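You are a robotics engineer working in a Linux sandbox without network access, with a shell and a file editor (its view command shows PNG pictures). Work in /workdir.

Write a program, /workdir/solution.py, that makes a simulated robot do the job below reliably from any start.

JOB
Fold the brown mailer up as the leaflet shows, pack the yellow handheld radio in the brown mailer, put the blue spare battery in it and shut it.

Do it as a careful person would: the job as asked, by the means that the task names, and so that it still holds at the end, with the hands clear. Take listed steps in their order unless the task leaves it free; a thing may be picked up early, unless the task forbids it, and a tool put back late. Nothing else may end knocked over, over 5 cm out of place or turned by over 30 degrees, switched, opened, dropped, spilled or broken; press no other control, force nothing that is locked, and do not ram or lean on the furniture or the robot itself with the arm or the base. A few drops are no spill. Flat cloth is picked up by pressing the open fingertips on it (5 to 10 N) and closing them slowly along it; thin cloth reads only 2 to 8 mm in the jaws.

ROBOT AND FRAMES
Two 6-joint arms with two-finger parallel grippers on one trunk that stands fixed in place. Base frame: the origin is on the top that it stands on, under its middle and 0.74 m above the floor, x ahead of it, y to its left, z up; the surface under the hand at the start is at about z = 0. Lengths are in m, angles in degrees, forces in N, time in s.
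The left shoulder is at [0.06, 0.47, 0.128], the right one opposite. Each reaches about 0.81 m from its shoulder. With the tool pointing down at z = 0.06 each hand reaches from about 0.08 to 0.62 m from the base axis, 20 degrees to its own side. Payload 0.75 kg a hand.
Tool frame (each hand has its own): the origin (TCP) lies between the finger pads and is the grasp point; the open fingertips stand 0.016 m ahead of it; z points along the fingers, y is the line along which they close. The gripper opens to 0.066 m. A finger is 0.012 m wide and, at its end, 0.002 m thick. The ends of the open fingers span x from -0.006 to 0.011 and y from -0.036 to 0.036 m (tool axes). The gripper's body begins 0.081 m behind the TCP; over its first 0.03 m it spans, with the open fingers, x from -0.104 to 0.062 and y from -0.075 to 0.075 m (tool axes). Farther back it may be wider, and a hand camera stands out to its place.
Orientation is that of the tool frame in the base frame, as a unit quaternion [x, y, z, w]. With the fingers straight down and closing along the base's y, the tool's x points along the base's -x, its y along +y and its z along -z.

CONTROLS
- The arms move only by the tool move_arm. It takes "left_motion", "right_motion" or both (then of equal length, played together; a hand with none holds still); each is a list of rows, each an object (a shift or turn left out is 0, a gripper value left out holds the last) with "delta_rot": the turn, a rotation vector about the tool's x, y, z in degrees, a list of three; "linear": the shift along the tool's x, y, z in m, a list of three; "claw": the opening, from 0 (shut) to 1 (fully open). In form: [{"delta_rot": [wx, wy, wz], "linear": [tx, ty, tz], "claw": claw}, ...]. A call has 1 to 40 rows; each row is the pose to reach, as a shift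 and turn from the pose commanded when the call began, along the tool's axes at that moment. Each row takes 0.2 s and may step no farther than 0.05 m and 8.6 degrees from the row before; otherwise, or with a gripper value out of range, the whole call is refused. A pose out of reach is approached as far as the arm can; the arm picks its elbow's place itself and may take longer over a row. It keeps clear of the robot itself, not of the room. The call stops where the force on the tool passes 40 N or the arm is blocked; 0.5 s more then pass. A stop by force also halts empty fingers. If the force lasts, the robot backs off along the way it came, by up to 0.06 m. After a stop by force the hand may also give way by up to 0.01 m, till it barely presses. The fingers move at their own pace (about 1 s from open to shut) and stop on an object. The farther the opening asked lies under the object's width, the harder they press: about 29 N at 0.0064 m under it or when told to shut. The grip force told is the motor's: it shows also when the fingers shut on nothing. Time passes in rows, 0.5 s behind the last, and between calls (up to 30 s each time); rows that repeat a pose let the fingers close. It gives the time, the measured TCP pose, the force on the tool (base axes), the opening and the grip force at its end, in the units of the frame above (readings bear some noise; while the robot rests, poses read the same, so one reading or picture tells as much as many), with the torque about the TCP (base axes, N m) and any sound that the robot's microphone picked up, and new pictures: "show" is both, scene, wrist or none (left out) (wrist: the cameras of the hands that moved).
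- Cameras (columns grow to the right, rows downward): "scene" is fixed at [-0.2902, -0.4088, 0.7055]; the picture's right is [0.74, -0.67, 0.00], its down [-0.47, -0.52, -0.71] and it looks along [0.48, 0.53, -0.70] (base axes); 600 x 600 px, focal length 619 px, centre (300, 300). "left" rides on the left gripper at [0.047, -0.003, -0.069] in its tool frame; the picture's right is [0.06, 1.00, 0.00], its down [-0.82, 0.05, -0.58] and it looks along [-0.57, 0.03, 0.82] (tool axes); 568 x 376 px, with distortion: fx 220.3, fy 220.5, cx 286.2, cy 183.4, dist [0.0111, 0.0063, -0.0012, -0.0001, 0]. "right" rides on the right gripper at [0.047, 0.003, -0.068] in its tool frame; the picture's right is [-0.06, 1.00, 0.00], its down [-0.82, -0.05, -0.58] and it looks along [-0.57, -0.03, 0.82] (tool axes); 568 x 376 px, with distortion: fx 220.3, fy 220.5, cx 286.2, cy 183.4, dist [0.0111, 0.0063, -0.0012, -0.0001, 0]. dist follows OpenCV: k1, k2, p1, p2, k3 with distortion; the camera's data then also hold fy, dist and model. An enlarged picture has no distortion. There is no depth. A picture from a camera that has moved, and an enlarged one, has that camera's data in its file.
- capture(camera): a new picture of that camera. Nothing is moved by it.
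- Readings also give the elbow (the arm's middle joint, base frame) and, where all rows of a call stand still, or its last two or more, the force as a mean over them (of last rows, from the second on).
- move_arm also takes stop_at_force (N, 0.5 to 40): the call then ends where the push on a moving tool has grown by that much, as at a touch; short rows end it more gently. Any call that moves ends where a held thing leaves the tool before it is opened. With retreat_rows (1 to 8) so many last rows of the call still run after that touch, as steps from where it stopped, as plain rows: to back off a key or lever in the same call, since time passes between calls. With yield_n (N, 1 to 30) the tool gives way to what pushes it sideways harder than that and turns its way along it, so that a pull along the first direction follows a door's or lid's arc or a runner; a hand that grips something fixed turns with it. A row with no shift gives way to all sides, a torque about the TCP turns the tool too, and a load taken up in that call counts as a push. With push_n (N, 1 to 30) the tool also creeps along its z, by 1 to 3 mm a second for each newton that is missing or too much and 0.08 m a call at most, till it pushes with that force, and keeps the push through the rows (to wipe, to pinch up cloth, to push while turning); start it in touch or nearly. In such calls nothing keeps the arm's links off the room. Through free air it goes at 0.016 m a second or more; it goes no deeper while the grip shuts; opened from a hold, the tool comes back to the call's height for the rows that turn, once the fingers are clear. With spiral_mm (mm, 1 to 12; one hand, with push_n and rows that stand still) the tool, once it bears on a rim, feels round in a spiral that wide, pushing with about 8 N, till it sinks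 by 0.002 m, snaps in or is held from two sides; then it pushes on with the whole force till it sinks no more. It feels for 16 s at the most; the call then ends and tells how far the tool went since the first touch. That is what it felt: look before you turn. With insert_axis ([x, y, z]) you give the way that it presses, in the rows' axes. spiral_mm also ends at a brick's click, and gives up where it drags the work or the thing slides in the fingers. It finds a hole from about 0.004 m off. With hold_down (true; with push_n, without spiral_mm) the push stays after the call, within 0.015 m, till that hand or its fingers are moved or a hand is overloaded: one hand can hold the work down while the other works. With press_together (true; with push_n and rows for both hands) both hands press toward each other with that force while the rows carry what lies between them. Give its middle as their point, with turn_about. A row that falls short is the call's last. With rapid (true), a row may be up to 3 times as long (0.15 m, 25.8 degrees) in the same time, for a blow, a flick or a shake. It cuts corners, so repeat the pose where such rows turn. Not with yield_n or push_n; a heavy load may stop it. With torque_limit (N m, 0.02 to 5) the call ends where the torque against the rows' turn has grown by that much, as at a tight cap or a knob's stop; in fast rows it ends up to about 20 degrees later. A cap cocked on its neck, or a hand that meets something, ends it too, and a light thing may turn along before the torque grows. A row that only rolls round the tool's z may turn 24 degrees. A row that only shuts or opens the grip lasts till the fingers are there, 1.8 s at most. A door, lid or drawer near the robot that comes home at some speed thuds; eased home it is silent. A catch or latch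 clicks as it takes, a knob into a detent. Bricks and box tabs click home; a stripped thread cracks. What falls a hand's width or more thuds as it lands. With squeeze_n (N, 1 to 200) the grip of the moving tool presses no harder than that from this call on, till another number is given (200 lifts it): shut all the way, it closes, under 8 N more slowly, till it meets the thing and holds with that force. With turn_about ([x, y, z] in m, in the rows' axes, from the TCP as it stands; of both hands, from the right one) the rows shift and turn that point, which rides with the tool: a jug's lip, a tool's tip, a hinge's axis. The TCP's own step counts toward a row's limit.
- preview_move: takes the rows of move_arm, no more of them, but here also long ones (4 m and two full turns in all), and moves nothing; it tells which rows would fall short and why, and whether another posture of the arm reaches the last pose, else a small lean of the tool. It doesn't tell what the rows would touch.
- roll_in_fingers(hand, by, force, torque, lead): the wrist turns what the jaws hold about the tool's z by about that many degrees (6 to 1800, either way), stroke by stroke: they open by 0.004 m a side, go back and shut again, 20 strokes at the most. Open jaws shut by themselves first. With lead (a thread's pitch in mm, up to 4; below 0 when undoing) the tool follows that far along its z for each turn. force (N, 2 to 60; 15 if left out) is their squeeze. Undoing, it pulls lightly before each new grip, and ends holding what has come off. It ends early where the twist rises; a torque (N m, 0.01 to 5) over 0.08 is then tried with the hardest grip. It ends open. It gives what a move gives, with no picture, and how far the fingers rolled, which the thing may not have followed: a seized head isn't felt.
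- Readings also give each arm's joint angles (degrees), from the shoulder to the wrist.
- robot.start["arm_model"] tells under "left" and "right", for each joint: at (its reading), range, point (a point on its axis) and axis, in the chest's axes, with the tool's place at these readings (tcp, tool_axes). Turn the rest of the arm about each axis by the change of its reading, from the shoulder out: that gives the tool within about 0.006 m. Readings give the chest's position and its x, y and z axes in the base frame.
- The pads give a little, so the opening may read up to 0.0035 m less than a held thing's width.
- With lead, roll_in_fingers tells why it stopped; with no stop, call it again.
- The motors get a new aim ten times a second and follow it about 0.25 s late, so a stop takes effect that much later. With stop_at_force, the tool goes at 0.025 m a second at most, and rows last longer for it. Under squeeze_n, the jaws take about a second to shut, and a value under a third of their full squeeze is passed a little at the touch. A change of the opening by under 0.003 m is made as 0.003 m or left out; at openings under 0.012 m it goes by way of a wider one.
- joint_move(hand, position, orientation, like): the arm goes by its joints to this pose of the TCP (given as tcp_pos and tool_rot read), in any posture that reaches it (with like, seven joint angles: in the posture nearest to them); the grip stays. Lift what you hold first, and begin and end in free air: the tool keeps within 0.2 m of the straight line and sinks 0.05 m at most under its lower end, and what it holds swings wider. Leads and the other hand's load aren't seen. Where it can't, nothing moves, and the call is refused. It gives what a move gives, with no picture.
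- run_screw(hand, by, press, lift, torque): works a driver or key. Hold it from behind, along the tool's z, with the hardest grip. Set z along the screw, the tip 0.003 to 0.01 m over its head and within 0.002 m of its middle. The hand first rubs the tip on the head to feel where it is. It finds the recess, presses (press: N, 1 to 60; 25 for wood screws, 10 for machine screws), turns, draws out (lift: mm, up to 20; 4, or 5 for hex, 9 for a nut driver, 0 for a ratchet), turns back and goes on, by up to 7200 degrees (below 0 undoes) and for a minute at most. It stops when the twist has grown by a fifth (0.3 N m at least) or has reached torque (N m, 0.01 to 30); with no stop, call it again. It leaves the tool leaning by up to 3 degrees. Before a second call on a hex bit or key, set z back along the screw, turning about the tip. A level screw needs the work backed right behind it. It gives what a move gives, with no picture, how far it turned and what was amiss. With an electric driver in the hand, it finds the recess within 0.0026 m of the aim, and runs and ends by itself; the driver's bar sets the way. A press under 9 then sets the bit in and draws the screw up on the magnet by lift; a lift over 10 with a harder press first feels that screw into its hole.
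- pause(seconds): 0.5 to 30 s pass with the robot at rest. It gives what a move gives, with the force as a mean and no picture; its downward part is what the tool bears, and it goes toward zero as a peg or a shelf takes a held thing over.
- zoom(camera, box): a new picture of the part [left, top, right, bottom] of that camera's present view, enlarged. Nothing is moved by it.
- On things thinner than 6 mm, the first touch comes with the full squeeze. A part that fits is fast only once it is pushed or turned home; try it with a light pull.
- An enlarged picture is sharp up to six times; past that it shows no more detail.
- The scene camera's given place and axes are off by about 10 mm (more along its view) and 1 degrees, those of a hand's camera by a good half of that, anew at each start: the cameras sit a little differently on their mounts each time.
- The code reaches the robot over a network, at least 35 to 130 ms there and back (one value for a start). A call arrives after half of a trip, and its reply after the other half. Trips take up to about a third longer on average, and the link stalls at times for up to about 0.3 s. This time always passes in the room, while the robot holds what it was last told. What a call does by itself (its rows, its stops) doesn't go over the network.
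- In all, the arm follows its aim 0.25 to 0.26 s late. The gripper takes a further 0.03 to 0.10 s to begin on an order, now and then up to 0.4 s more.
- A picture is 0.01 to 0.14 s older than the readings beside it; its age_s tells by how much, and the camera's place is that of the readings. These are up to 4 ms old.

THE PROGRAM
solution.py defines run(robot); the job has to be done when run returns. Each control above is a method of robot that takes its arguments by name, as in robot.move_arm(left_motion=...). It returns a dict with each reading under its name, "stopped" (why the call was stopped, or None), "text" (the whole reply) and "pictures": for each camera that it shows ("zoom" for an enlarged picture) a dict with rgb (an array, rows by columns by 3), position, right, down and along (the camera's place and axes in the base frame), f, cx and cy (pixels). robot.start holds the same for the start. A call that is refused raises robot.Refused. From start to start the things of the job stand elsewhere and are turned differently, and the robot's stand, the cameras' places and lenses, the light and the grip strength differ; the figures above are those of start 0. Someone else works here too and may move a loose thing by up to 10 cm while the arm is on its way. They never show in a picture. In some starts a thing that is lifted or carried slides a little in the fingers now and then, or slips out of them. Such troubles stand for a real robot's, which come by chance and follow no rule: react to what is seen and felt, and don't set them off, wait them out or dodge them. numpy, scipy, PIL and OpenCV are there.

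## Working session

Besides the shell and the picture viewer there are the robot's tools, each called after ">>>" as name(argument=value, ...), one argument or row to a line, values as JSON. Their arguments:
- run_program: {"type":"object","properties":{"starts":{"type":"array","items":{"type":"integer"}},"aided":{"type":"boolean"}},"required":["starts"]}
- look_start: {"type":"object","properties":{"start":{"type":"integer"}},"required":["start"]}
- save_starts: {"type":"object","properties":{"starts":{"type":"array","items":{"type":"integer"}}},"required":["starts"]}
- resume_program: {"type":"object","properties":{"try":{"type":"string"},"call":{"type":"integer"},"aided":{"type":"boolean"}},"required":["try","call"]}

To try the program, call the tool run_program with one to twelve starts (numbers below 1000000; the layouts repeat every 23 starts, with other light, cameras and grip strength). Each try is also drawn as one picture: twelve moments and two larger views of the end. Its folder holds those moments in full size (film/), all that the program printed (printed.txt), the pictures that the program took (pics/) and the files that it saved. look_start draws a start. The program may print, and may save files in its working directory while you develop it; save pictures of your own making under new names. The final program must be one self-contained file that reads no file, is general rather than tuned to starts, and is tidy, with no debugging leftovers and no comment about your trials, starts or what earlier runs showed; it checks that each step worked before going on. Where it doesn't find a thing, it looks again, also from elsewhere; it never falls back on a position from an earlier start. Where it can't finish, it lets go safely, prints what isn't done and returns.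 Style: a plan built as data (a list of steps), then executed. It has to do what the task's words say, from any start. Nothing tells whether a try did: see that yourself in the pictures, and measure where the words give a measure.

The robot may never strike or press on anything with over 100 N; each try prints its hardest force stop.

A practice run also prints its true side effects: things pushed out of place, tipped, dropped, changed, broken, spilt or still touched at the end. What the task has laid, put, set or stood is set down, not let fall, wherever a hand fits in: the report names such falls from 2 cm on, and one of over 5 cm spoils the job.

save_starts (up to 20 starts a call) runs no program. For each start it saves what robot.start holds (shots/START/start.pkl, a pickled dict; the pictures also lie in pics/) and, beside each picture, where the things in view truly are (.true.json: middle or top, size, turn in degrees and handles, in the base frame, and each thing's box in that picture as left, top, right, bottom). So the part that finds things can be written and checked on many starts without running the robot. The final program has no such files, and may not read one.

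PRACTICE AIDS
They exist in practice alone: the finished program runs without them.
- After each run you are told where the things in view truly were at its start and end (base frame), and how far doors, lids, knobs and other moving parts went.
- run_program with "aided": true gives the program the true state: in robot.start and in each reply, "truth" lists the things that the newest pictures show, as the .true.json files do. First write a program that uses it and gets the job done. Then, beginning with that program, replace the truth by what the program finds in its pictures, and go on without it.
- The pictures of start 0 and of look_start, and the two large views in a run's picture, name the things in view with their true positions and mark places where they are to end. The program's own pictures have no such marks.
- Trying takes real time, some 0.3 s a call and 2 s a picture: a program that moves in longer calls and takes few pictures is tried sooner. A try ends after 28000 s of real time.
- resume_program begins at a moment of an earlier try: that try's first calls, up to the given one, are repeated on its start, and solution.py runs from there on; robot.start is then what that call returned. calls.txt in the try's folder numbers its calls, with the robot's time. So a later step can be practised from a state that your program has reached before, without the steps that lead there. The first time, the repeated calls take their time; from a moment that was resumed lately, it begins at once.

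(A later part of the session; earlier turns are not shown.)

```bash
cd /workdir && ls && wc -l src/* dev/*.py && cat src/10_core.py src/20_mailer.py
```

```text
dev
pics
runs
shots
solution.py
src
start0
tmp
  298 src/10_core.py
  118 src/20_mailer.py
  160 src/30_vision.py
   81 src/40_cell.py
  193 src/50_fold.py
   16 dev/a1.py
   40 dev/a2.py
   29 dev/a3.py
   33 dev/a4.py
   12 dev/build.py
   54 dev/devtools.py
   65 dev/dry.py
   19 dev/e1.py
   26 dev/e2.py
   13 dev/e3.py
   11 dev/e4.py
   13 dev/e5.py
   18 dev/e6.py
   13 dev/e7.py
    4 dev/e8.py
   29 dev/kin.py
   71 dev/lib0.py
   20 dev/montage.py
   10 dev/plot.py
   11 dev/reach.py
   26 dev/rect.py
   10 dev/t_find.py
   14 dev/tile.py
   14 dev/top.py
   77 dev/vis0.py
 1498 total
import cv2
import numpy as np
from scipy.ndimage import map_coordinates
from scipy.spatial.transform import Rotation

HANDS = ("left", "right")
SIDE = {"left": 1, "right": -1}
OTHER = {"left": "right", "right": "left"}
OPENING = 66.0
TIP = 16.0
EX, EY, EZ = np.eye(3)


class Failed(Exception):
    """A step did not have its effect."""


# ---------------------------------------------------------------- geometry

def vec(*values):
    return np.array(values, float)


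def unit(v):
    v = np.asarray(v, float)
    return v / np.linalg.norm(v)


def sin(degrees):
    return np.sin(np.radians(degrees))


def cos(degrees):
    return np.cos(np.radians(degrees))


def spin(rotvec):
    """Rotation matrix of a rotation vector in degrees."""
    return cv2.Rodrigues(np.radians(np.asarray(rotvec, float)))[0]


def turn_of(matrix):
    """Rotation vector of a rotation matrix, in degrees."""
    return Rotation.from_matrix(matrix).as_rotvec(degrees=True)


def heading(azimuth):
    return vec(cos(azimuth), sin(azimuth), 0)


def axes(along, closing):
    """Tool axes with the fingers along one direction and closing along the other."""
    z = unit(along)
    y = unit(closing - z * (z @ closing))
    return np.c_[np.cross(y, z), y, z]


# ---------------------------------------------------------------- arms

class Arm:
    """Kinematics of one arm, its calibration and a model of its soft joints."""

    JOINTS = [0, 1, 3, 4, 5, 6]
    FRICTION = vec(0.20, 0.42, 0.42, 0.14, 0.06, 0.20)   # degrees of dead band, each way
    SOFTNESS = vec(0.85, 0.275, 0.27, 1.0, 0.34, 5.6)    # degrees per N m
    SAG = vec(0.0, 0.145, 0.16, 1.0, 0.3, 1.0)           # degrees per N m of own weight
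    MASSES = (0.8, 0.32, 0.41, 0.12, 0.7)

    def __init__(self, name, start):
        model = start["arm_model"][name]
        chest = np.array(start["chest position"])
        pick = lambda key: np.array(model[key], float)[self.JOINTS]
        self.name = name
        self.home, self.limits = pick("at"), pick("range")
        self.points = 1e3 * (pick("point") + chest)
        self.hinges = np.array([unit(a) for a in pick("axis")])
        self.tcp = 1e3 * (np.array(model["tcp"]) + chest)
        self.frame = Rotation.from_matrix(np.array(model["tool_axes"]).T).as_matrix()
        self.zero = np.zeros(6)         # true joint angles minus read ones
        self.mount = np.zeros(6)        # shift and turn of the camera on its mount
        self.lean = np.zeros(6)         # side of the dead band that each joint was last sent to
        self.trim = np.zeros(6)         # correction learnt while settling
        self.q = self.home.copy()
        self.read(start)
        self.aim = self.q - self.sag(self.q)
        self.goal = Way(*self.pose(), claw=self.width / OPENING)
        self.goal_q = self.q.copy()

    def chain(self, q):
        """TCP, tool axes, joint points and joint axes at these joint angles."""
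        turn, shift, points, hinges = np.eye(3), np.zeros(3), [], []
        for point, hinge, angle in zip(self.points, self.hinges, q - self.home):
            points.append(turn @ point + shift)
            hinges.append(turn @ hinge)
            step = spin(hinge * angle)
            shift = shift + turn @ (point - step @ point)
            turn = turn @ step
        return turn @ self.tcp + shift, turn @ self.frame, np.array(points), np.array(hinges)

    def solve(self, p, R, q):
        """Joint angles for a pose, searched from q, and how far they miss it."""
        q = q.copy()
        for _ in range(40):
            p0, R0, points, hinges = self.chain(q)
            error = np.r_[p - p0, 3 * turn_of(R @ R0.T)]
            if np.abs(error).max() < 0.01:
                break
            J = np.vstack([np.radians(np.cross(hinges, p0 - points)).T, 3 * hinges.T])
            step = np.linalg.solve(J.T @ J + 1e-3 * np.eye(6), J.T @ error)
            q = np.clip(q + step * min(1, 20 / np.abs(step).max()), *self.limits.T)
        return q, np.linalg.norm(error)

    def sag(self, q):
        p, R, points, hinges = self.chain(q)
        centres = [0.3 * points[1] + 0.7 * points[2], *(points[2:5] + points[3:6]) / 2, p - R @ vec(10, 0, 115)]
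        torque = np.zeros(6)
        for joint, (mass, centre) in enumerate(zip(self.MASSES, centres), 2):
            torque[:joint] -= 9.81e-3 * mass * np.cross(hinges[:joint], centre - points[:joint])[:, 2]
        return self.SAG * torque

    def give(self, q, force, at):
        """How much farther the joints must be aimed to press with this force at a point of the tool."""
        p, R, points, hinges = self.chain(q)
        return self.SOFTNESS * 1e-3 * (np.cross(hinges, p + R @ at - points) @ force)

    def read(self, reply):
        get = lambda key: np.array(reply[f"{self.name}_{key}"], float)
        p, R = 1e3 * get("tcp_pos"), Rotation.from_quat(get("tool_rot")).as_matrix()
        self.q = self.solve(p, R, get("joint angles")[self.JOINTS])[0]
        self.width = 1e3 * float(get("gripper_width"))
        self.force = get("mean force" if f"{self.name}_mean force" in reply else "contact_force")

    def pose(self):
        return self.chain(self.q + self.zero)[:2]

    def point(self, at):
        p, R = self.pose()
        return p + R @ at

    def anchor(self):
        """Let the present way point follow a new calibration."""
        self.goal.p, self.goal.R = self.chain(self.goal_q + self.zero)[:2]

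    def posture(self, way, near=None):
        """Joint readings at a way point: with the elbow up and the wrist bent down, or near the given ones."""
        if near is None:
            wrist, side = way.p - 220 * way.R[:, 2] - self.points[0], SIDE[self.name]
            waist = -side * np.degrees(np.arctan2(wrist[1], wrist[0]))
            yaw = side * (np.degrees(np.arctan2(way.R[1, 1], way.R[0, 1])) - 90)
            near = vec(waist, 10, 100, 0, 70, (waist + yaw + 180) % 360 - 180)
        q, miss = self.solve(way.p, way.R, near + self.zero)
        if miss > 2:
            raise Failed(f"the {self.name} hand cannot reach {way.p.round()}")
        return q - self.zero

    def aim_for(self, way, q):
        """Joint aims that bring the joints to q and the tool to press as the way point says."""
        self.lean = np.clip(self.lean + (q - self.goal_q) / 0.15, -1, 1)
        self.goal, self.goal_q = way, q
        return q - self.sag(q) + self.FRICTION * self.lean + self.give(q, way.force, way.at) + self.trim


class Way:
    """A way point: true TCP, tool axes, opening, and the force to exert at a point of the tool."""

    def __init__(self, p, R, claw=None, force=(0, 0, 0), at=(0, 0, TIP)):
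        self.p, self.R, self.claw = np.array(p, float), R, claw
        self.force, self.at = np.array(force, float), np.array(at, float)

    def but(self, shift=(0, 0, 0), claw=None, force=None):
        return Way(self.p + shift, self.R, self.claw if claw is None else claw,
                   self.force if force is None else force, self.at)

    def back(self, distance):
        """The same, drawn back along the fingers and pressing on nothing."""
        return self.but(-distance * self.R[:, 2], force=(0, 0, 0))

    def towards(self, other, share):
        mix = lambda a, b: a + (b - a) * share
        R = self.R @ spin(share * turn_of(self.R.T @ other.R))
        at = mix(self.at, other.at)
        p = mix(self.p + self.R @ self.at, other.p + other.R @ other.at) - R @ at
        return Way(p, R, mix(self.claw, other.claw), mix(self.force, other.force), at)

    def rows_to(self, other, step):
        turn = np.linalg.norm(turn_of(self.R.T @ other.R))
        return max(np.linalg.norm(other.p - self.p) / step, turn / min(7, 0.6 * step),
                   abs(other.claw - self.claw) / 0.16, np.linalg.norm(other.force - self.force) / (1 + step), 1)


class Rig:
    """The robot, moved in true coordinates (mm)."""

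    def __init__(self, robot):
        self.robot = robot
        self.arms = {hand: Arm(hand, robot.start) for hand in HANDS}

    def call(self, control, **arguments):
        reply = getattr(self.robot, control)(**arguments)
        if "left_tcp_pos" in reply:
            for arm in self.arms.values():
                arm.read(reply)
        return reply

    def jump(self, hand, way):
        """Go by the joints; this also tells exactly what the arm is commanded to."""
        arm = self.arms[hand]
        way = way.but(claw=arm.goal.claw)
        arm.trim = np.zeros(6)
        arm.aim = arm.aim_for(way, arm.posture(way))
        p, R = arm.chain(arm.aim)[:2]
        self.call("joint_move", hand=hand, position=(p / 1e3).tolist(), like=np.insert(arm.aim, 2, 0).tolist(),
                  orientation=Rotation.from_matrix(R).as_quat().tolist())

    def move(self, paths, speed=100, rest=0, **options):
        """Follow lists of way points, one list for each hand that moves, side by side. Speed is in mm/s."""
        aims = {hand: [] for hand in paths}
        for hand in paths:
            self.arms[hand].anchor()
        for index in range(max(map(len, paths.values()))):
            legs = {}
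            for hand, path in paths.items():
                begin, end = self.arms[hand].goal, path[min(index, len(path) - 1)]
                legs[hand] = begin, end.but(claw=begin.claw if end.claw is None else None)
            count = int(np.ceil(max(a.rows_to(b, 0.2 * speed) for a, b in legs.values()) - 1e-6))
            for hand, (begin, end) in legs.items():
                arm = self.arms[hand]
                for row in range(1, count + 1):
                    way = begin.towards(end, row / count)
                    aims[hand].append((arm.aim_for(way, arm.posture(way, arm.goal_q)), way.claw))
        self.play({hand: rows + rows[-1:] * rest for hand, rows in aims.items()}, **options)

    def swing(self, paths, rest=0):
        """Go briskly through way points in free air, joint by joint."""
        aims = {}
        for hand, path in paths.items():
            arm, aims[hand] = self.arms[hand], []
            arm.trim = np.zeros(6)
            for way in path:
                way = way.but(claw=arm.goal.claw if way.claw is None else None)
                begin, end = arm.goal_q, arm.posture(way)
                poses = [arm.chain(q)[:2] for q in np.linspace(begin, end, 9)]
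                count = max(np.abs(end - begin).max() / 14, *(
                    8 * max(np.linalg.norm(p1 - p0) / 55, np.linalg.norm(turn_of(R0.T @ R1)) / 16)
                    for (p0, R0), (p1, R1) in zip(poses, poses[1:])))
                for q in np.linspace(begin, end, int(count) + 2)[1:]:
                    aims[hand].append((arm.aim_for(way, q), way.claw))
        count = max(map(len, aims.values())) + rest
        self.play({hand: rows + rows[-1:] * (count - len(rows)) for hand, rows in aims.items()}, rapid=True)

    def paced(self, aims, scale):
        """The same rows, with more put in where a step would be too long."""
        last, rows = {hand: self.arms[hand].aim for hand in aims}, {hand: [] for hand in aims}
        for step in zip(*aims.values()):
            size = 0
            for hand, (aim, _) in zip(aims, step):
                (p0, R0), (p1, R1) = (self.arms[hand].chain(q)[:2] for q in (last[hand], aim))
                size = max(size, np.linalg.norm(p1 - p0) / 46, np.linalg.norm(turn_of(R0.T @ R1)) / 8)
            for hand, (aim, claw) in zip(aims, step):
                rows[hand] += [(q, claw) for q in np.linspace(last[hand], aim, int(size / scale) + 2)[1:]]
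                last[hand] = aim
        return rows

    def play(self, aims, **options):
        aims = self.paced(aims, 3 if options.get("rapid") else 1)
        for first in range(0, len(next(iter(aims.values()))), 40):
            motions = {}
            for hand, rows in aims.items():
                arm = self.arms[hand]
                p0, R0 = arm.chain(arm.aim)[:2]
                motions[hand + "_motion"] = motion = []
                for arm.aim, claw in rows[first:first + 40]:
                    p, R = arm.chain(arm.aim)[:2]
                    motion.append({"linear": (R0.T @ (p - p0) / 1e3).tolist(),
                                   "delta_rot": turn_of(R0.T @ R).tolist(), "claw": float(np.clip(claw, 0, 1))})
            reply = self.call("move_arm", **motions, **options)
            if reply["stopped"]:
                for hand in aims:
                    arm = self.arms[hand]
                    arm.aim, arm.goal_q = arm.q.copy(), arm.q.copy()
                    arm.goal = Way(*arm.pose(), claw=arm.goal.claw)
                raise Failed(f"a move was stopped: {reply['stopped']}")

    def settle(self, hands, within=1.2, tries=2):
        """Trim the aims of hands in free air until they stand at their way points."""
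        for _ in range(tries):
            aims = {}
            for hand in hands:
                arm = self.arms[hand]
                if np.linalg.norm(arm.point(arm.goal.at) - arm.goal.p - arm.goal.R @ arm.goal.at) < within:
                    continue
                error = arm.goal_q - arm.q
                lean = np.clip(arm.lean + error / 0.15, -1, 1)
                step = 0.8 * error + arm.FRICTION * (lean - arm.lean)
                arm.lean, arm.trim = lean, arm.trim + 0.8 * error
                aims[hand] = [(arm.aim + step, arm.goal.claw)] * 2
            if aims:
                self.play(aims)


# ---------------------------------------------------------------- the mailer
# Its own frame: u from the front wall to the lid, v to the left, z up from the table (mm).

CARD = 3.0
HALF_U, HALF_V, WALL = 54.0, 90.9, 65.0
EAR_V, WING_V, LID, SPINE, INNER = 87.4, 79.6, 104.5, 6.6, 62.4
SLOTS = [[(a, s * 81.7), (b, s * 81.7), (b, s * 86.2), (a, s * 86.2)]
         for s in (1, -1) for a, b in ((16.8, 39.6), (-39.6, -16.8))]


def die_cut():
    """Each panel of the flat blank: parent, a point of its crease, the way it lies from there, outline."""
    across = lambda half: half + [(u, -v) for u, v in half[::-1]]
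    along = lambda half: half + [(-u, v) for u, v in half[::-1]]
    panels = {
        "floor": (None, None, None, across([(-54, 90.9), (54, 90.9)])),
        "front": ("floor", (-54, 0), (-1, 0), across([(-54, 87.4), (-118.8, 87.4), (-118.8, 11), (-113.3, 9.6),
                                                      (-109.3, 5.6), (-107.8, 0.1)])),
        "back": ("floor", (54, 0), (1, 0), across([(54, 87.4), (119, 87.4)])),
        "lid": ("back", (119, 0), (1, 0), across([(119, 79.6), (223.5, 79.6)])),
        "tuck": ("lid", (223.5, 0), (1, 0), across([(223.5, 75.4), (261.5, 75.4), (269.2, 73.9), (275.6, 69.5),
                                                    (280, 63.1), (281.5, 55.4)])),
    }
    ear = [(57, 87.4), (57, 133), (60.9, 137), (100.9, 137), (114.9, 112.3), (116.7, 87.4)]
    for hand, s in SIDE.items():
        for name, parent, v, outline in (
                ("front ear", "front", 87.4, [(-u, v) for u, v in ear]),
                ("back ear", "back", 87.4, ear),
                ("wing", "lid", 79.6, [(121.8, 79.6), (123, 89.4), (126.2, 98), (133.1, 108.4), (141.3, 116.8),
                                       (152.7, 126.3), (165.4, 135.4), (196.9, 135.4), (216.8, 79.6)]),
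                ("outer", "floor", 90.9, along([(54, 90.9), (55.2, 96.7), (55.2, 155.9)])),
                ("spine", f"{hand} outer", 155.9, along([(51.2, 155.9), (51, 162.5)])),
                ("inner", f"{hand} spine", 162.5, along([(51, 162.5), (48.4, 224.9), (38.6, 224.9), (36.8, 228),
                                                         (19.5, 228), (18, 224.9)]))):
            panels[f"{hand} {name}"] = (parent, (0, s * v), (0, s), [(u, s * v) for u, v in outline])
    return panels


PANELS = die_cut()
NAMES = list(PANELS)


def inside(points, outline):
    """Which of these plane points lie within a polygon."""
    a = np.asarray(outline, float)
    b = np.roll(a, -1, 0)
    x, y = points[:, :1], points[:, 1:2]
    crossing = a[:, 0] + (y - a[:, 1]) * (b[:, 0] - a[:, 0]) / (b[:, 1] - a[:, 1] + 1e-12)
    return (((a[:, 1] > y) != (b[:, 1] > y)) & (x < crossing)).sum(1) % 2 == 1


def edge_samples(step=3.5):
    """Points along the panels' edges, with their outward directions and their panels."""
    points, normals, owners = [], [], []
    for index, outline, sense in [(i, p[3], 1) for i, p in enumerate(PANELS.values())] + [(0, s, -1) for s in SLOTS]:
        corners = np.array(outline, float)
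        sense *= np.sign(cv2.contourArea(corners.astype(np.float32), True))
        for a, b in zip(corners, np.roll(corners, -1, 0)):
            length = np.linalg.norm(b - a)
            count = int(length / step) if length > 5 else 0
            for k in range(count):
                points.append(a + (b - a) * (k + 0.5) / count)
                normals.append(sense * vec(b[1] - a[1], a[0] - b[0]) / length)
                owners.append(index)
    flat = lambda rows, z: np.c_[rows, np.full(len(rows), z)]
    return flat(points, CARD / 2), flat(normals, 0), np.array(owners)


EDGE_POINTS, EDGE_NORMALS, EDGE_OWNERS = edge_samples()


class Mailer:
    """Where the mailer lies (x, y, turn) and how far each crease is folded."""

    def __init__(self):
        self.place = np.zeros(3)
        self.folds = np.zeros(len(NAMES))

    def __getitem__(self, name):
        return self.folds[NAMES.index(name)]

    def __setitem__(self, name, angle):
        self.folds[NAMES.index(name)] = angle

    @property
    def R(self):
        return spin(self.place[2] * EZ)

    def at(self, u, v, z):
        return vec(*self.place[:2], 0) + self.R @ vec(u, v, z)

    def local(self, point):
        return self.R.T @ (point - self.at(0, 0, 0))

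    def frames(self):
        """For each panel the turn and the shift that take it from the flat blank to where it is."""
        turns, shifts = [self.R], [self.at(0, 0, 0)]
        for (parent, point, way, _), angle in zip(list(PANELS.values())[1:], self.folds[1:]):
            fold, pivot = spin(angle * vec(way[1], -way[0], 0)), vec(*point, CARD / 2)
            index = NAMES.index(parent)
            shifts.append(shifts[index] + turns[index] @ (pivot - fold @ pivot))
            turns.append(turns[index] @ fold)
        return np.array(turns), np.array(shifts)

    def range_along(self, eye, rays):
        """At which multiple of each ray from the eye the card is first met."""
        nearest = np.full(len(rays), np.inf)
        for name, turn, shift in zip(NAMES, *self.frames()):
            origin, way = turn.T @ (eye - shift), rays @ turn
            share = (np.copysign(CARD / 2, origin[2] - CARD / 2) + CARD / 2 - origin[2]) / (way[:, 2] + 1e-12)
            spots = origin[:2] + share[:, None] * way[:, :2]
            hit = (share > 0) & inside(spots, PANELS[name][3])
            for slot in SLOTS if name == "floor" else ():
                hit &= ~inside(spots, slot)
            nearest = np.where(hit, np.minimum(nearest, share), nearest)
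        return nearest
```

```bash
cd /workdir && cat src/40_cell.py && cat dev/e8.py dev/build.py
```

```text
# ---------------------------------------------------------------- the work cell

class Cell:
    """The rig, what is known of the mailer, and the ways of looking at it."""

    ZERO_SPREAD = (1.5, 0.6, 0.6, 3.5, 2.0, 4.0)
    MOUNT_SPREAD = (6, 6, 8, 0.5, 0.5, 0.5)

    def __init__(self, robot):
        self.rig = Rig(robot)
        self.arms = self.rig.arms
        self.mailer = Mailer()
        self.scene_mount = np.zeros(6)

    def view(self, camera, box=None):
        if box is None:
            picture = self.rig.call("capture", camera=camera)["pictures"][camera]
        else:
            picture = self.rig.call("zoom", camera=camera, box=[int(x) for x in box])["pictures"]["zoom"]
        return View(picture, self.arms.get(camera), self.scene_mount)

    def aside(self, hand):
        return Way(vec(270, 380 * SIDE[hand], 220), axes(-EZ, EY))

    def gaze(self, hand, target, distance, lean, pitch, yaw):
        """A way point from which the hand's camera sees the target above the fingers."""
        R = spin(yaw * EZ) @ spin(-SIDE[hand] * lean * EX) @ spin(pitch * EY) @ axes(-EZ, EY)
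        return Way(target - R @ (vec(47, 0, -69) + distance * vec(-sin(20), 0, cos(20))), R, claw=1)

    def calibrate(self):
        """Find the blank, then both arms' joint zeros and the cameras' mounts from views of it."""
        rig, mailer = self.rig, self.mailer
        for hand, arm in self.arms.items():
            rig.jump(hand, self.aside(hand))
        scene = self.view("scene")
        mailer.place[:] = search_blank([scene], range(-180, 180, 4))
        scene_unknowns = loose(self.scene_mount, (7, 7, 12, 0.7, 0.7, 0.7))
        fit([scene], mailer, loose(mailer.place, (30, 30, 5)) + scene_unknowns, (10, 8, 5, 3))
        place, everything, all_views = mailer.place.copy(), [], []
        for hand, arm in self.arms.items():
            unknowns = loose(arm.zero, self.ZERO_SPREAD) + loose(arm.mount, self.MOUNT_SPREAD)
            views = []
            for dx, dy, distance, lean, pitch, yaw in ((0, 0, 330, 20, 10, 0), (0, 30, 260, 10, -15, -50),
                                                       (30, 30, 250, 35, 15, 45), (-40, 110, 190, 0, -10, 30),
                                                       (40, 100, 190, 30, 20, -30), (-40, 60, 190, 30, -20, 0)):
                target = vec(place[0] + 70 + dx, place[1] + SIDE[hand] * dy, 0)
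                rig.move({hand: [self.gaze(hand, target, distance, lean, pitch, SIDE[hand] * yaw)]}, speed=150, rest=2)
                views.append(self.view(hand))
                if len(views) == 1:
                    mailer.place[:] = search_blank(views, place[2] + np.arange(-12, 13, 3))
                fit(views, mailer, loose(mailer.place, (12, 12, 1.5)) + unknowns,
                    (30, 30, 20, 12, 8, 4) if len(views) < 4 else (15, 8, 4), np.r_[place, np.zeros(12)])
            rig.move({hand: [self.aside(hand)]}, speed=150)
            everything += unknowns
            all_views += views
            place = mailer.place.copy() if hand == "left" else place
        edges, spread = fit(all_views + [scene], mailer, loose(mailer.place, (20, 20, 3)) + everything + scene_unknowns,
                            (25, 15, 8, 5, 3, 3), np.r_[place, np.zeros(30)])
        print("calib", mailer.place, [(int(e.agreeing().sum()), e.expected) for e in edges], spread)
        for arm in self.arms.values():
            print(arm.zero, arm.mount)

    def tip(self, spot, azimuth, tilt=0.0, slant=0.0, camera=-1, claw=0.0, finger=0, force=(0, 0, 0)):
        """A way point, in the mailer's frame, for the tip of one finger or for the middle between both.

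        The fingers close along the azimuth; finger 1 is the one on that side, finger -1 the other. The wrist tilts
        toward the azimuth and slants to the left of it, and the camera is to its left (1) or right (-1).
        """
        R = self.mailer.R @ spin(azimuth * EZ) @ spin(tilt * EY) @ spin(-slant * EX) @ axes(-EZ, camera * EX)
        at = vec(0, camera * finger * (OPENING / 2 * claw + 1), TIP)
        return Way(self.mailer.at(*spot) - R @ at, R, claw, self.mailer.R @ np.asarray(force, float), at)

    def locate(self, cameras, panels=(), slack=5):
        """Measure the mailer's place and the folds of these panels."""
        views = [self.view(camera) for camera in cameras]
        unknowns = loose(self.mailer.place, (slack, slack, slack / 2.5))
        unknowns += [(self.mailer.folds, index, 10 if name in panels else 1) for index, name in enumerate(NAMES) if index]
        edges, spread = fit(views, self.mailer, unknowns, (20, 12, 8, 4, 3))
        return edges, spread
def run(robot):
    c=restore(robot)
    c.lift_lid(); c.slide('left',vec(165,215,0),115); c.take_lid(); c.raise_back(); c.rig.swing({'right':[c.tip((130,-220,170),0,10,-25)]})
    c.slide('left',vec(215,138,0),82); c.let_go('left'); c.retire(); look(c,'back',['front','back','lid','tuck']); checkpoint('back',c)
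#!/usr/bin/env python3
"""build.py exp.py [checkpoint.pkl] : development solution"""
import sys,glob,base64,zlib,pickle
src=''.join(open(f).read() for f in sorted(glob.glob('/workdir/src/[0-8]*.py')))
src+=open('/workdir/dev/devtools.py').read()
if len(sys.argv)>2:
    raw=open(sys.argv[2],'rb').read(); print('resume: try',sys.argv[2].split('/')[-2],'call',pickle.loads(raw)[0])
    src+='\nSTATE=%r\n'%base64.b64encode(zlib.compress(raw)).decode()
else: src+='\nSTATE=None\n'
src+=open(sys.argv[1]).read()
compile(src,'solution.py','exec')
open('/workdir/solution.py','w').write(src)
```

```bash
cd /workdir && cat src/50_fold.py
```

```text
# ---------------------------------------------------------------- folding

class Hinge:
    """A crease along the table: a point of it, and the azimuth in which its panel lies when flat."""

    def __init__(self, u, v, azimuth):
        self.point, self.azimuth, self.out = vec(u, v, CARD / 2), azimuth, heading(azimuth)

    def turned(self, angle, vector):
        return spin(angle * np.cross(self.out, EZ)) @ vector

    def at(self, angle, radius, off=0.0):
        """The point at this radius, and this far off the panel's middle on its outer side."""
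        return self.point + self.turned(angle, radius * self.out - off * EZ)

    def push(self, angle, force):
        return self.turned(angle, force * EZ)


class Folder(Cell):
    """The moves that make a box of the blank."""

    def approach(self, ways, clear=70):
        """Bring hands from free air to just short of these way points."""
        self.rig.swing({hand: [way.back(clear), way.back(12)] for hand, way in ways.items()})

    def leave(self, hands, clear=70):
        self.rig.move({hand: [self.arms[hand].goal.back(0), self.arms[hand].goal.back(clear)] for hand in hands}, speed=200)

    def retire(self, hands=HANDS):
        """Stand clear on the hands' own sides, looking at the mailer."""
        self.rig.swing({hand: [self.post(hand)] for hand in hands}, rest=1)

    def post(self, hand):
        side, turn = SIDE[hand], self.mailer.place[2]
        spot = self.mailer.R.T @ vec(max(0, 210 - self.mailer.place[0]), side * 150, 170)
        return self.tip(spot, 180 - turn, 0, -side * 12, -side, claw=1)

    def drag(self, goal, u, v):
        """Slide the mailer to a place with a fingertip of each hand on it."""
        def grips():
            return {hand: self.tip((u, side * v, CARD + 0.5), 180 - self.mailer.place[2], 0, 10 - side * 12, -side, force=(0, 0, -6))
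                    for hand, side in SIDE.items()}
        first = grips()
        self.approach(first)
        self.rig.move({hand: [way.back(0), way] for hand, way in first.items()}, speed=50)
        say(self, 'grip')
        begin, paths = self.mailer.place.copy(), {hand: [] for hand in HANDS}
        for share in np.linspace(0, 1, 5)[1:]:
            self.mailer.place[:] = begin + share * (goal - begin)
            for hand, way in grips().items():
                paths[hand].append(way)
        self.rig.move(paths, speed=70, rest=1)
        say(self, 'dragged')
        left, right = (self.arms[hand].point(first[hand].at) for hand in HANDS)
        self.mailer.place[2] = np.degrees(np.arctan2(*(left - right)[1::-1])) - 90
        self.mailer.place[:2] = ((left + right) / 2 - self.mailer.R @ vec(u, 0, 0))[:2]
        self.leave(HANDS)

    def pinch_front(self, hand, angle, force=(0, 0, -10), slant=0, claw=0.0):
        """The fingers on both faces of the front wall, the wrist slanting to the hand's own side."""
        side = SIDE[hand]
        spot = Hinge(-HALF_U, self.hold_v, 180).at(angle, 24 + slant / 3)
        return self.tip(spot, 180, 90 - angle, -side * slant, -side, claw, 0, force)

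    def crack(self, hand, hinge, radius, preload, angle, camera=-1, holder=None):
        """Lift a flat panel by the grip of a finger pad on its edge."""
        def edge(fold, out=0.0, force=(0, 0, 0)):
            return self.tip(hinge.at(fold, radius, 0.8) + (out + 1) * hinge.out, hinge.azimuth, 11, 0, camera, 1, 1, force)
        other = OTHER[hand]
        self.approach({hand: edge(0, 7), **({other: holder} if holder else {})})
        self.rig.settle([hand])
        holder = holder or self.arms[other].goal
        braced = holder.but(force=holder.force + self.mailer.R @ hinge.out * preload / 4)
        self.rig.move({hand: [edge(0, 6, (0, 0, -3)), edge(0, 0, -3 * hinge.out - 3 * EZ), edge(0, 0, -preload * hinge.out - 3 * EZ)],
                       other: [holder, holder, braced]}, speed=35, rest=1)
        say(self, 'edge')
        self.rig.move({hand: [edge(fold, 0, hinge.turned(fold, 2 * EZ - preload * (1 - (fold / angle) ** 2 / 3) * hinge.out))
                              for fold in np.linspace(0, angle, 6)[1:]]}, speed=70)
        say(self, 'lifted', [hand]); self.view(hand); angles()
        return edge, holder

    def crack_front(self):
        self.hold_v = 25
        holder = self.tip((36, -5, CARD + 0.5), -35, 30, force=(0, 0, -18))
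        edge, _ = self.crack("left", Hinge(-HALF_U, 22, 180), 64.8, 13, 38, holder=holder)
        self.rig.move({"left": [edge(38), edge(30, 22)], "right": [holder]}, speed=100)
        self.mailer["front"] = 8

    def raise_front(self):
        hinge = Hinge(-HALF_U, self.hold_v, 180)
        def finger(angle, radius, off=0.0, tilt=31, claw=1.0, force=0.0):
            return self.tip(hinge.at(angle, radius, off), 180, tilt, 0, -1, claw, 1, hinge.push(angle, force))
        path = [finger(12, 84), finger(1, 75), finger(1, 62)]
        path += [finger(angle, radius, 2.5, tilt, claw, 1.5) for angle, radius, tilt, claw in (
            (20, 55, 31, 1), (32, 52, 31, 0.9), (45, 50, 31, 0.75), (60, 48, 31, 0.6), (72, 36, 22, 0.45), (80, 24, 10, 0.3))]
        self.rig.move({"left": path}, speed=70)
        self.mailer["front"] = 80
        self.rig.move({"left": [self.pinch_front("left", 80, (0, 0, 0))]}, rest=2)
        say(self, 'pinched'); self.view('left'); angles()
        self.leave(["right"])
        self.rig.swing({"right": [self.tip((260, -40, 80), 0, 11, claw=1, finger=1)]})
        self.mailer["front"] = 139
        self.rig.move({"left": [self.pinch_front("left", angle, (0, 0, -4)) for angle in (95, 110, 125, 139)]}, rest=1)
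        say(self, 'over', ['left']); self.view('left'); angles()
        self.rig.call("pause", seconds=4)
        self.mailer["front"] = 95
        self.rig.move({"left": [self.pinch_front("left", 95)]})

    def pinch_lid(self, hand, back, lid, force=(0, 0, 0), claw=0.0, tilt=None):
        """The fingers on both faces of the lid, reaching in over its corner; lid is its angle to the table."""
        side = SIDE[hand]
        spot = Hinge(HALF_U, side * 42, 0).at(back, WALL) + 62 * vec(cos(lid), 0, sin(lid))
        return self.tip(spot, 0, tilt or 90 - lid, side * 40, -1, claw, 0, force)

    def lift_lid(self):
        hinge, mailer = Hinge(HALF_U + WALL, -25, 0), self.mailer
        self.crack("right", hinge, 162.5, 9, 16)
        def finger(angle, radius, force=0.0):
            return self.tip(hinge.at(angle, radius, 1), 0, 11, -angle / 5, -1, 1, 1, hinge.turned(angle, (-force, 0, force / 3)))
        mailer["lid"], mailer["front"] = 80, 105
        self.rig.move({"right": [finger(angle, 161, force) for angle, force in ((30, 6), (45, 5), (60, 4), (75, 3), (90, 3))],
                       "left": [self.pinch_front("left", angle) for angle in (118, 118, 115, 110, 100)]}, speed=120)
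        say(self, 'up'); self.view('scene'); angles()
        mailer["lid"] = 36
        self.rig.move({"right": [finger(70, 168), finger(50, 185), finger(40, 200)]}, speed=150)

    def take_lid(self):
        self.rig.swing({"right": [self.pinch_lid("right", 0, 45, claw=1).back(115)]}, rest=1)
        look(self, 'lid', ['back', 'lid', 'tuck'], ('right', 'scene'), 2)
        lid = self.mailer["lid"] + self.mailer["back"]
        self.mailer["lid"], self.mailer["back"] = 50, 0
        way = self.pinch_lid("right", 0, lid, claw=1, tilt=45)
        self.rig.move({"right": [way.back(100), way.but(claw=0.7), self.pinch_lid("right", 0, 50)]}, speed=120, rest=2)
        say(self, 'pinched'); self.view('scene'); angles()

    def raise_back(self):
        mailer, hinge = self.mailer, Hinge(HALF_U, 0, 0)
        def move(steps, **options):
            forces = [hinge.push(back, 3 + back / 45) + vec(0, 0, lift) for back, _, _, lift in steps]
            mailer["back"], mailer["lid"], mailer["front"] = steps[-1][0], steps[-1][1] - steps[-1][0], steps[-1][2]
            self.rig.move({"right": [self.pinch_lid("right", back, lid, force) for (back, lid, _, _), force in zip(steps, forces)],
                           "left": [self.pinch_front("left", step[2], (-force[0] / 2, 0, -10)) for step, force in zip(steps, forces)]},
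                          speed=70, **options)
            say(self, 'over'); self.view('scene'); angles()
        move(((15, 58, 115, 1), (35, 70, 108, 2), (55, 80, 98, 2), (75, 88, 88, 1)))
        move(((95, 88, 80, 0), (115, 82, 78, -1), (138, 75, 78, -4)), rest=1)
        self.rig.call("pause", seconds=5)
        mailer["back"], mailer["lid"], mailer["front"] = 82, -27, 82
        self.rig.move({"right": [self.pinch_lid("right", back, lid) for back, lid in ((120, 72), (100, 65), (82, 58))],
                       "left": [self.pinch_front("left", 82)]})
        way = self.pinch_lid("right", 82, 58, claw=0.4)
        self.rig.move({"right": [way, way.back(100)]}, speed=150)

    def slide(self, hand, goal, angle=88, slant=0):
        """Slide the mailer to a place by its front wall."""
        begin, path = self.mailer.place.copy(), []
        for share in np.linspace(0, 1, 5)[1:]:
            self.mailer.place[:] = begin + share * (goal - begin)
            path.append(self.pinch_front(hand, 88, (0, 0, 0), slant))
        self.mailer["front"] = angle
        self.rig.move({hand: path + [self.pinch_front(hand, angle, slant=slant)]}, speed=90)

    def let_go(self, hand):
        arm = self.arms[hand]
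        self.rig.move({hand: [arm.goal.back(0), arm.goal.back(0).but(claw=0.35), arm.goal.back(75).but(claw=0.35)]}, speed=150)

    def take_front(self, hand):
        """Pinch the front wall from above and hold it upright."""
        self.hold_v, angle = 50 * SIDE[hand], self.mailer["front"]
        way = self.pinch_front(hand, angle, (0, 0, 0), 20, 0.45)
        self.rig.swing({hand: [way.back(100), way.back(55)]})
        self.mailer["front"] = 90
        self.rig.move({hand: [way, way.but(claw=0), way.but(claw=0), self.pinch_front(hand, 90, slant=20)]}, rest=1)

    def fold_ear(self, hand, end):
        """Sweep the front (-1) or back (1) ear on this hand's side in, well past square."""
        side, name = SIDE[hand], f"{hand} {'back' if end > 0 else 'front'} ear"
        def finger(angle, radius=37, off=6, force=0.0):
            way, normal = vec(-end * sin(angle), side * cos(angle), 0), vec(end * cos(angle), side * sin(angle), 0)
            turn = np.interp(angle, (50, 140), (0, 40)) if end > 0 else 0
            off += 9 * max(0, cos(angle))
            spot = vec(end * (HALF_U + 1 + end), side * EAR_V, 22) + radius * way + off * normal
            return self.tip(spot, side * (90 + turn), 27 - turn / 8, -side * turn / 3, -side, force=-force * normal)
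        self.approach({hand: finger(0, off=12)})
        self.mailer[name] = 148
        self.rig.move({hand: [finger(0, off=12)] + [finger(angle, force=1 + angle / 120) for angle in np.linspace(8, 148, 8)]}, speed=70, rest=1)
        say(self, name); self.view(hand); angles()
        self.rig.call("pause", seconds=4)
        self.mailer[name] = 88
        self.rig.move({hand: [finger(angle) for angle in (125, 100, 75)] + [finger(75).back(80)]}, speed=120)
```

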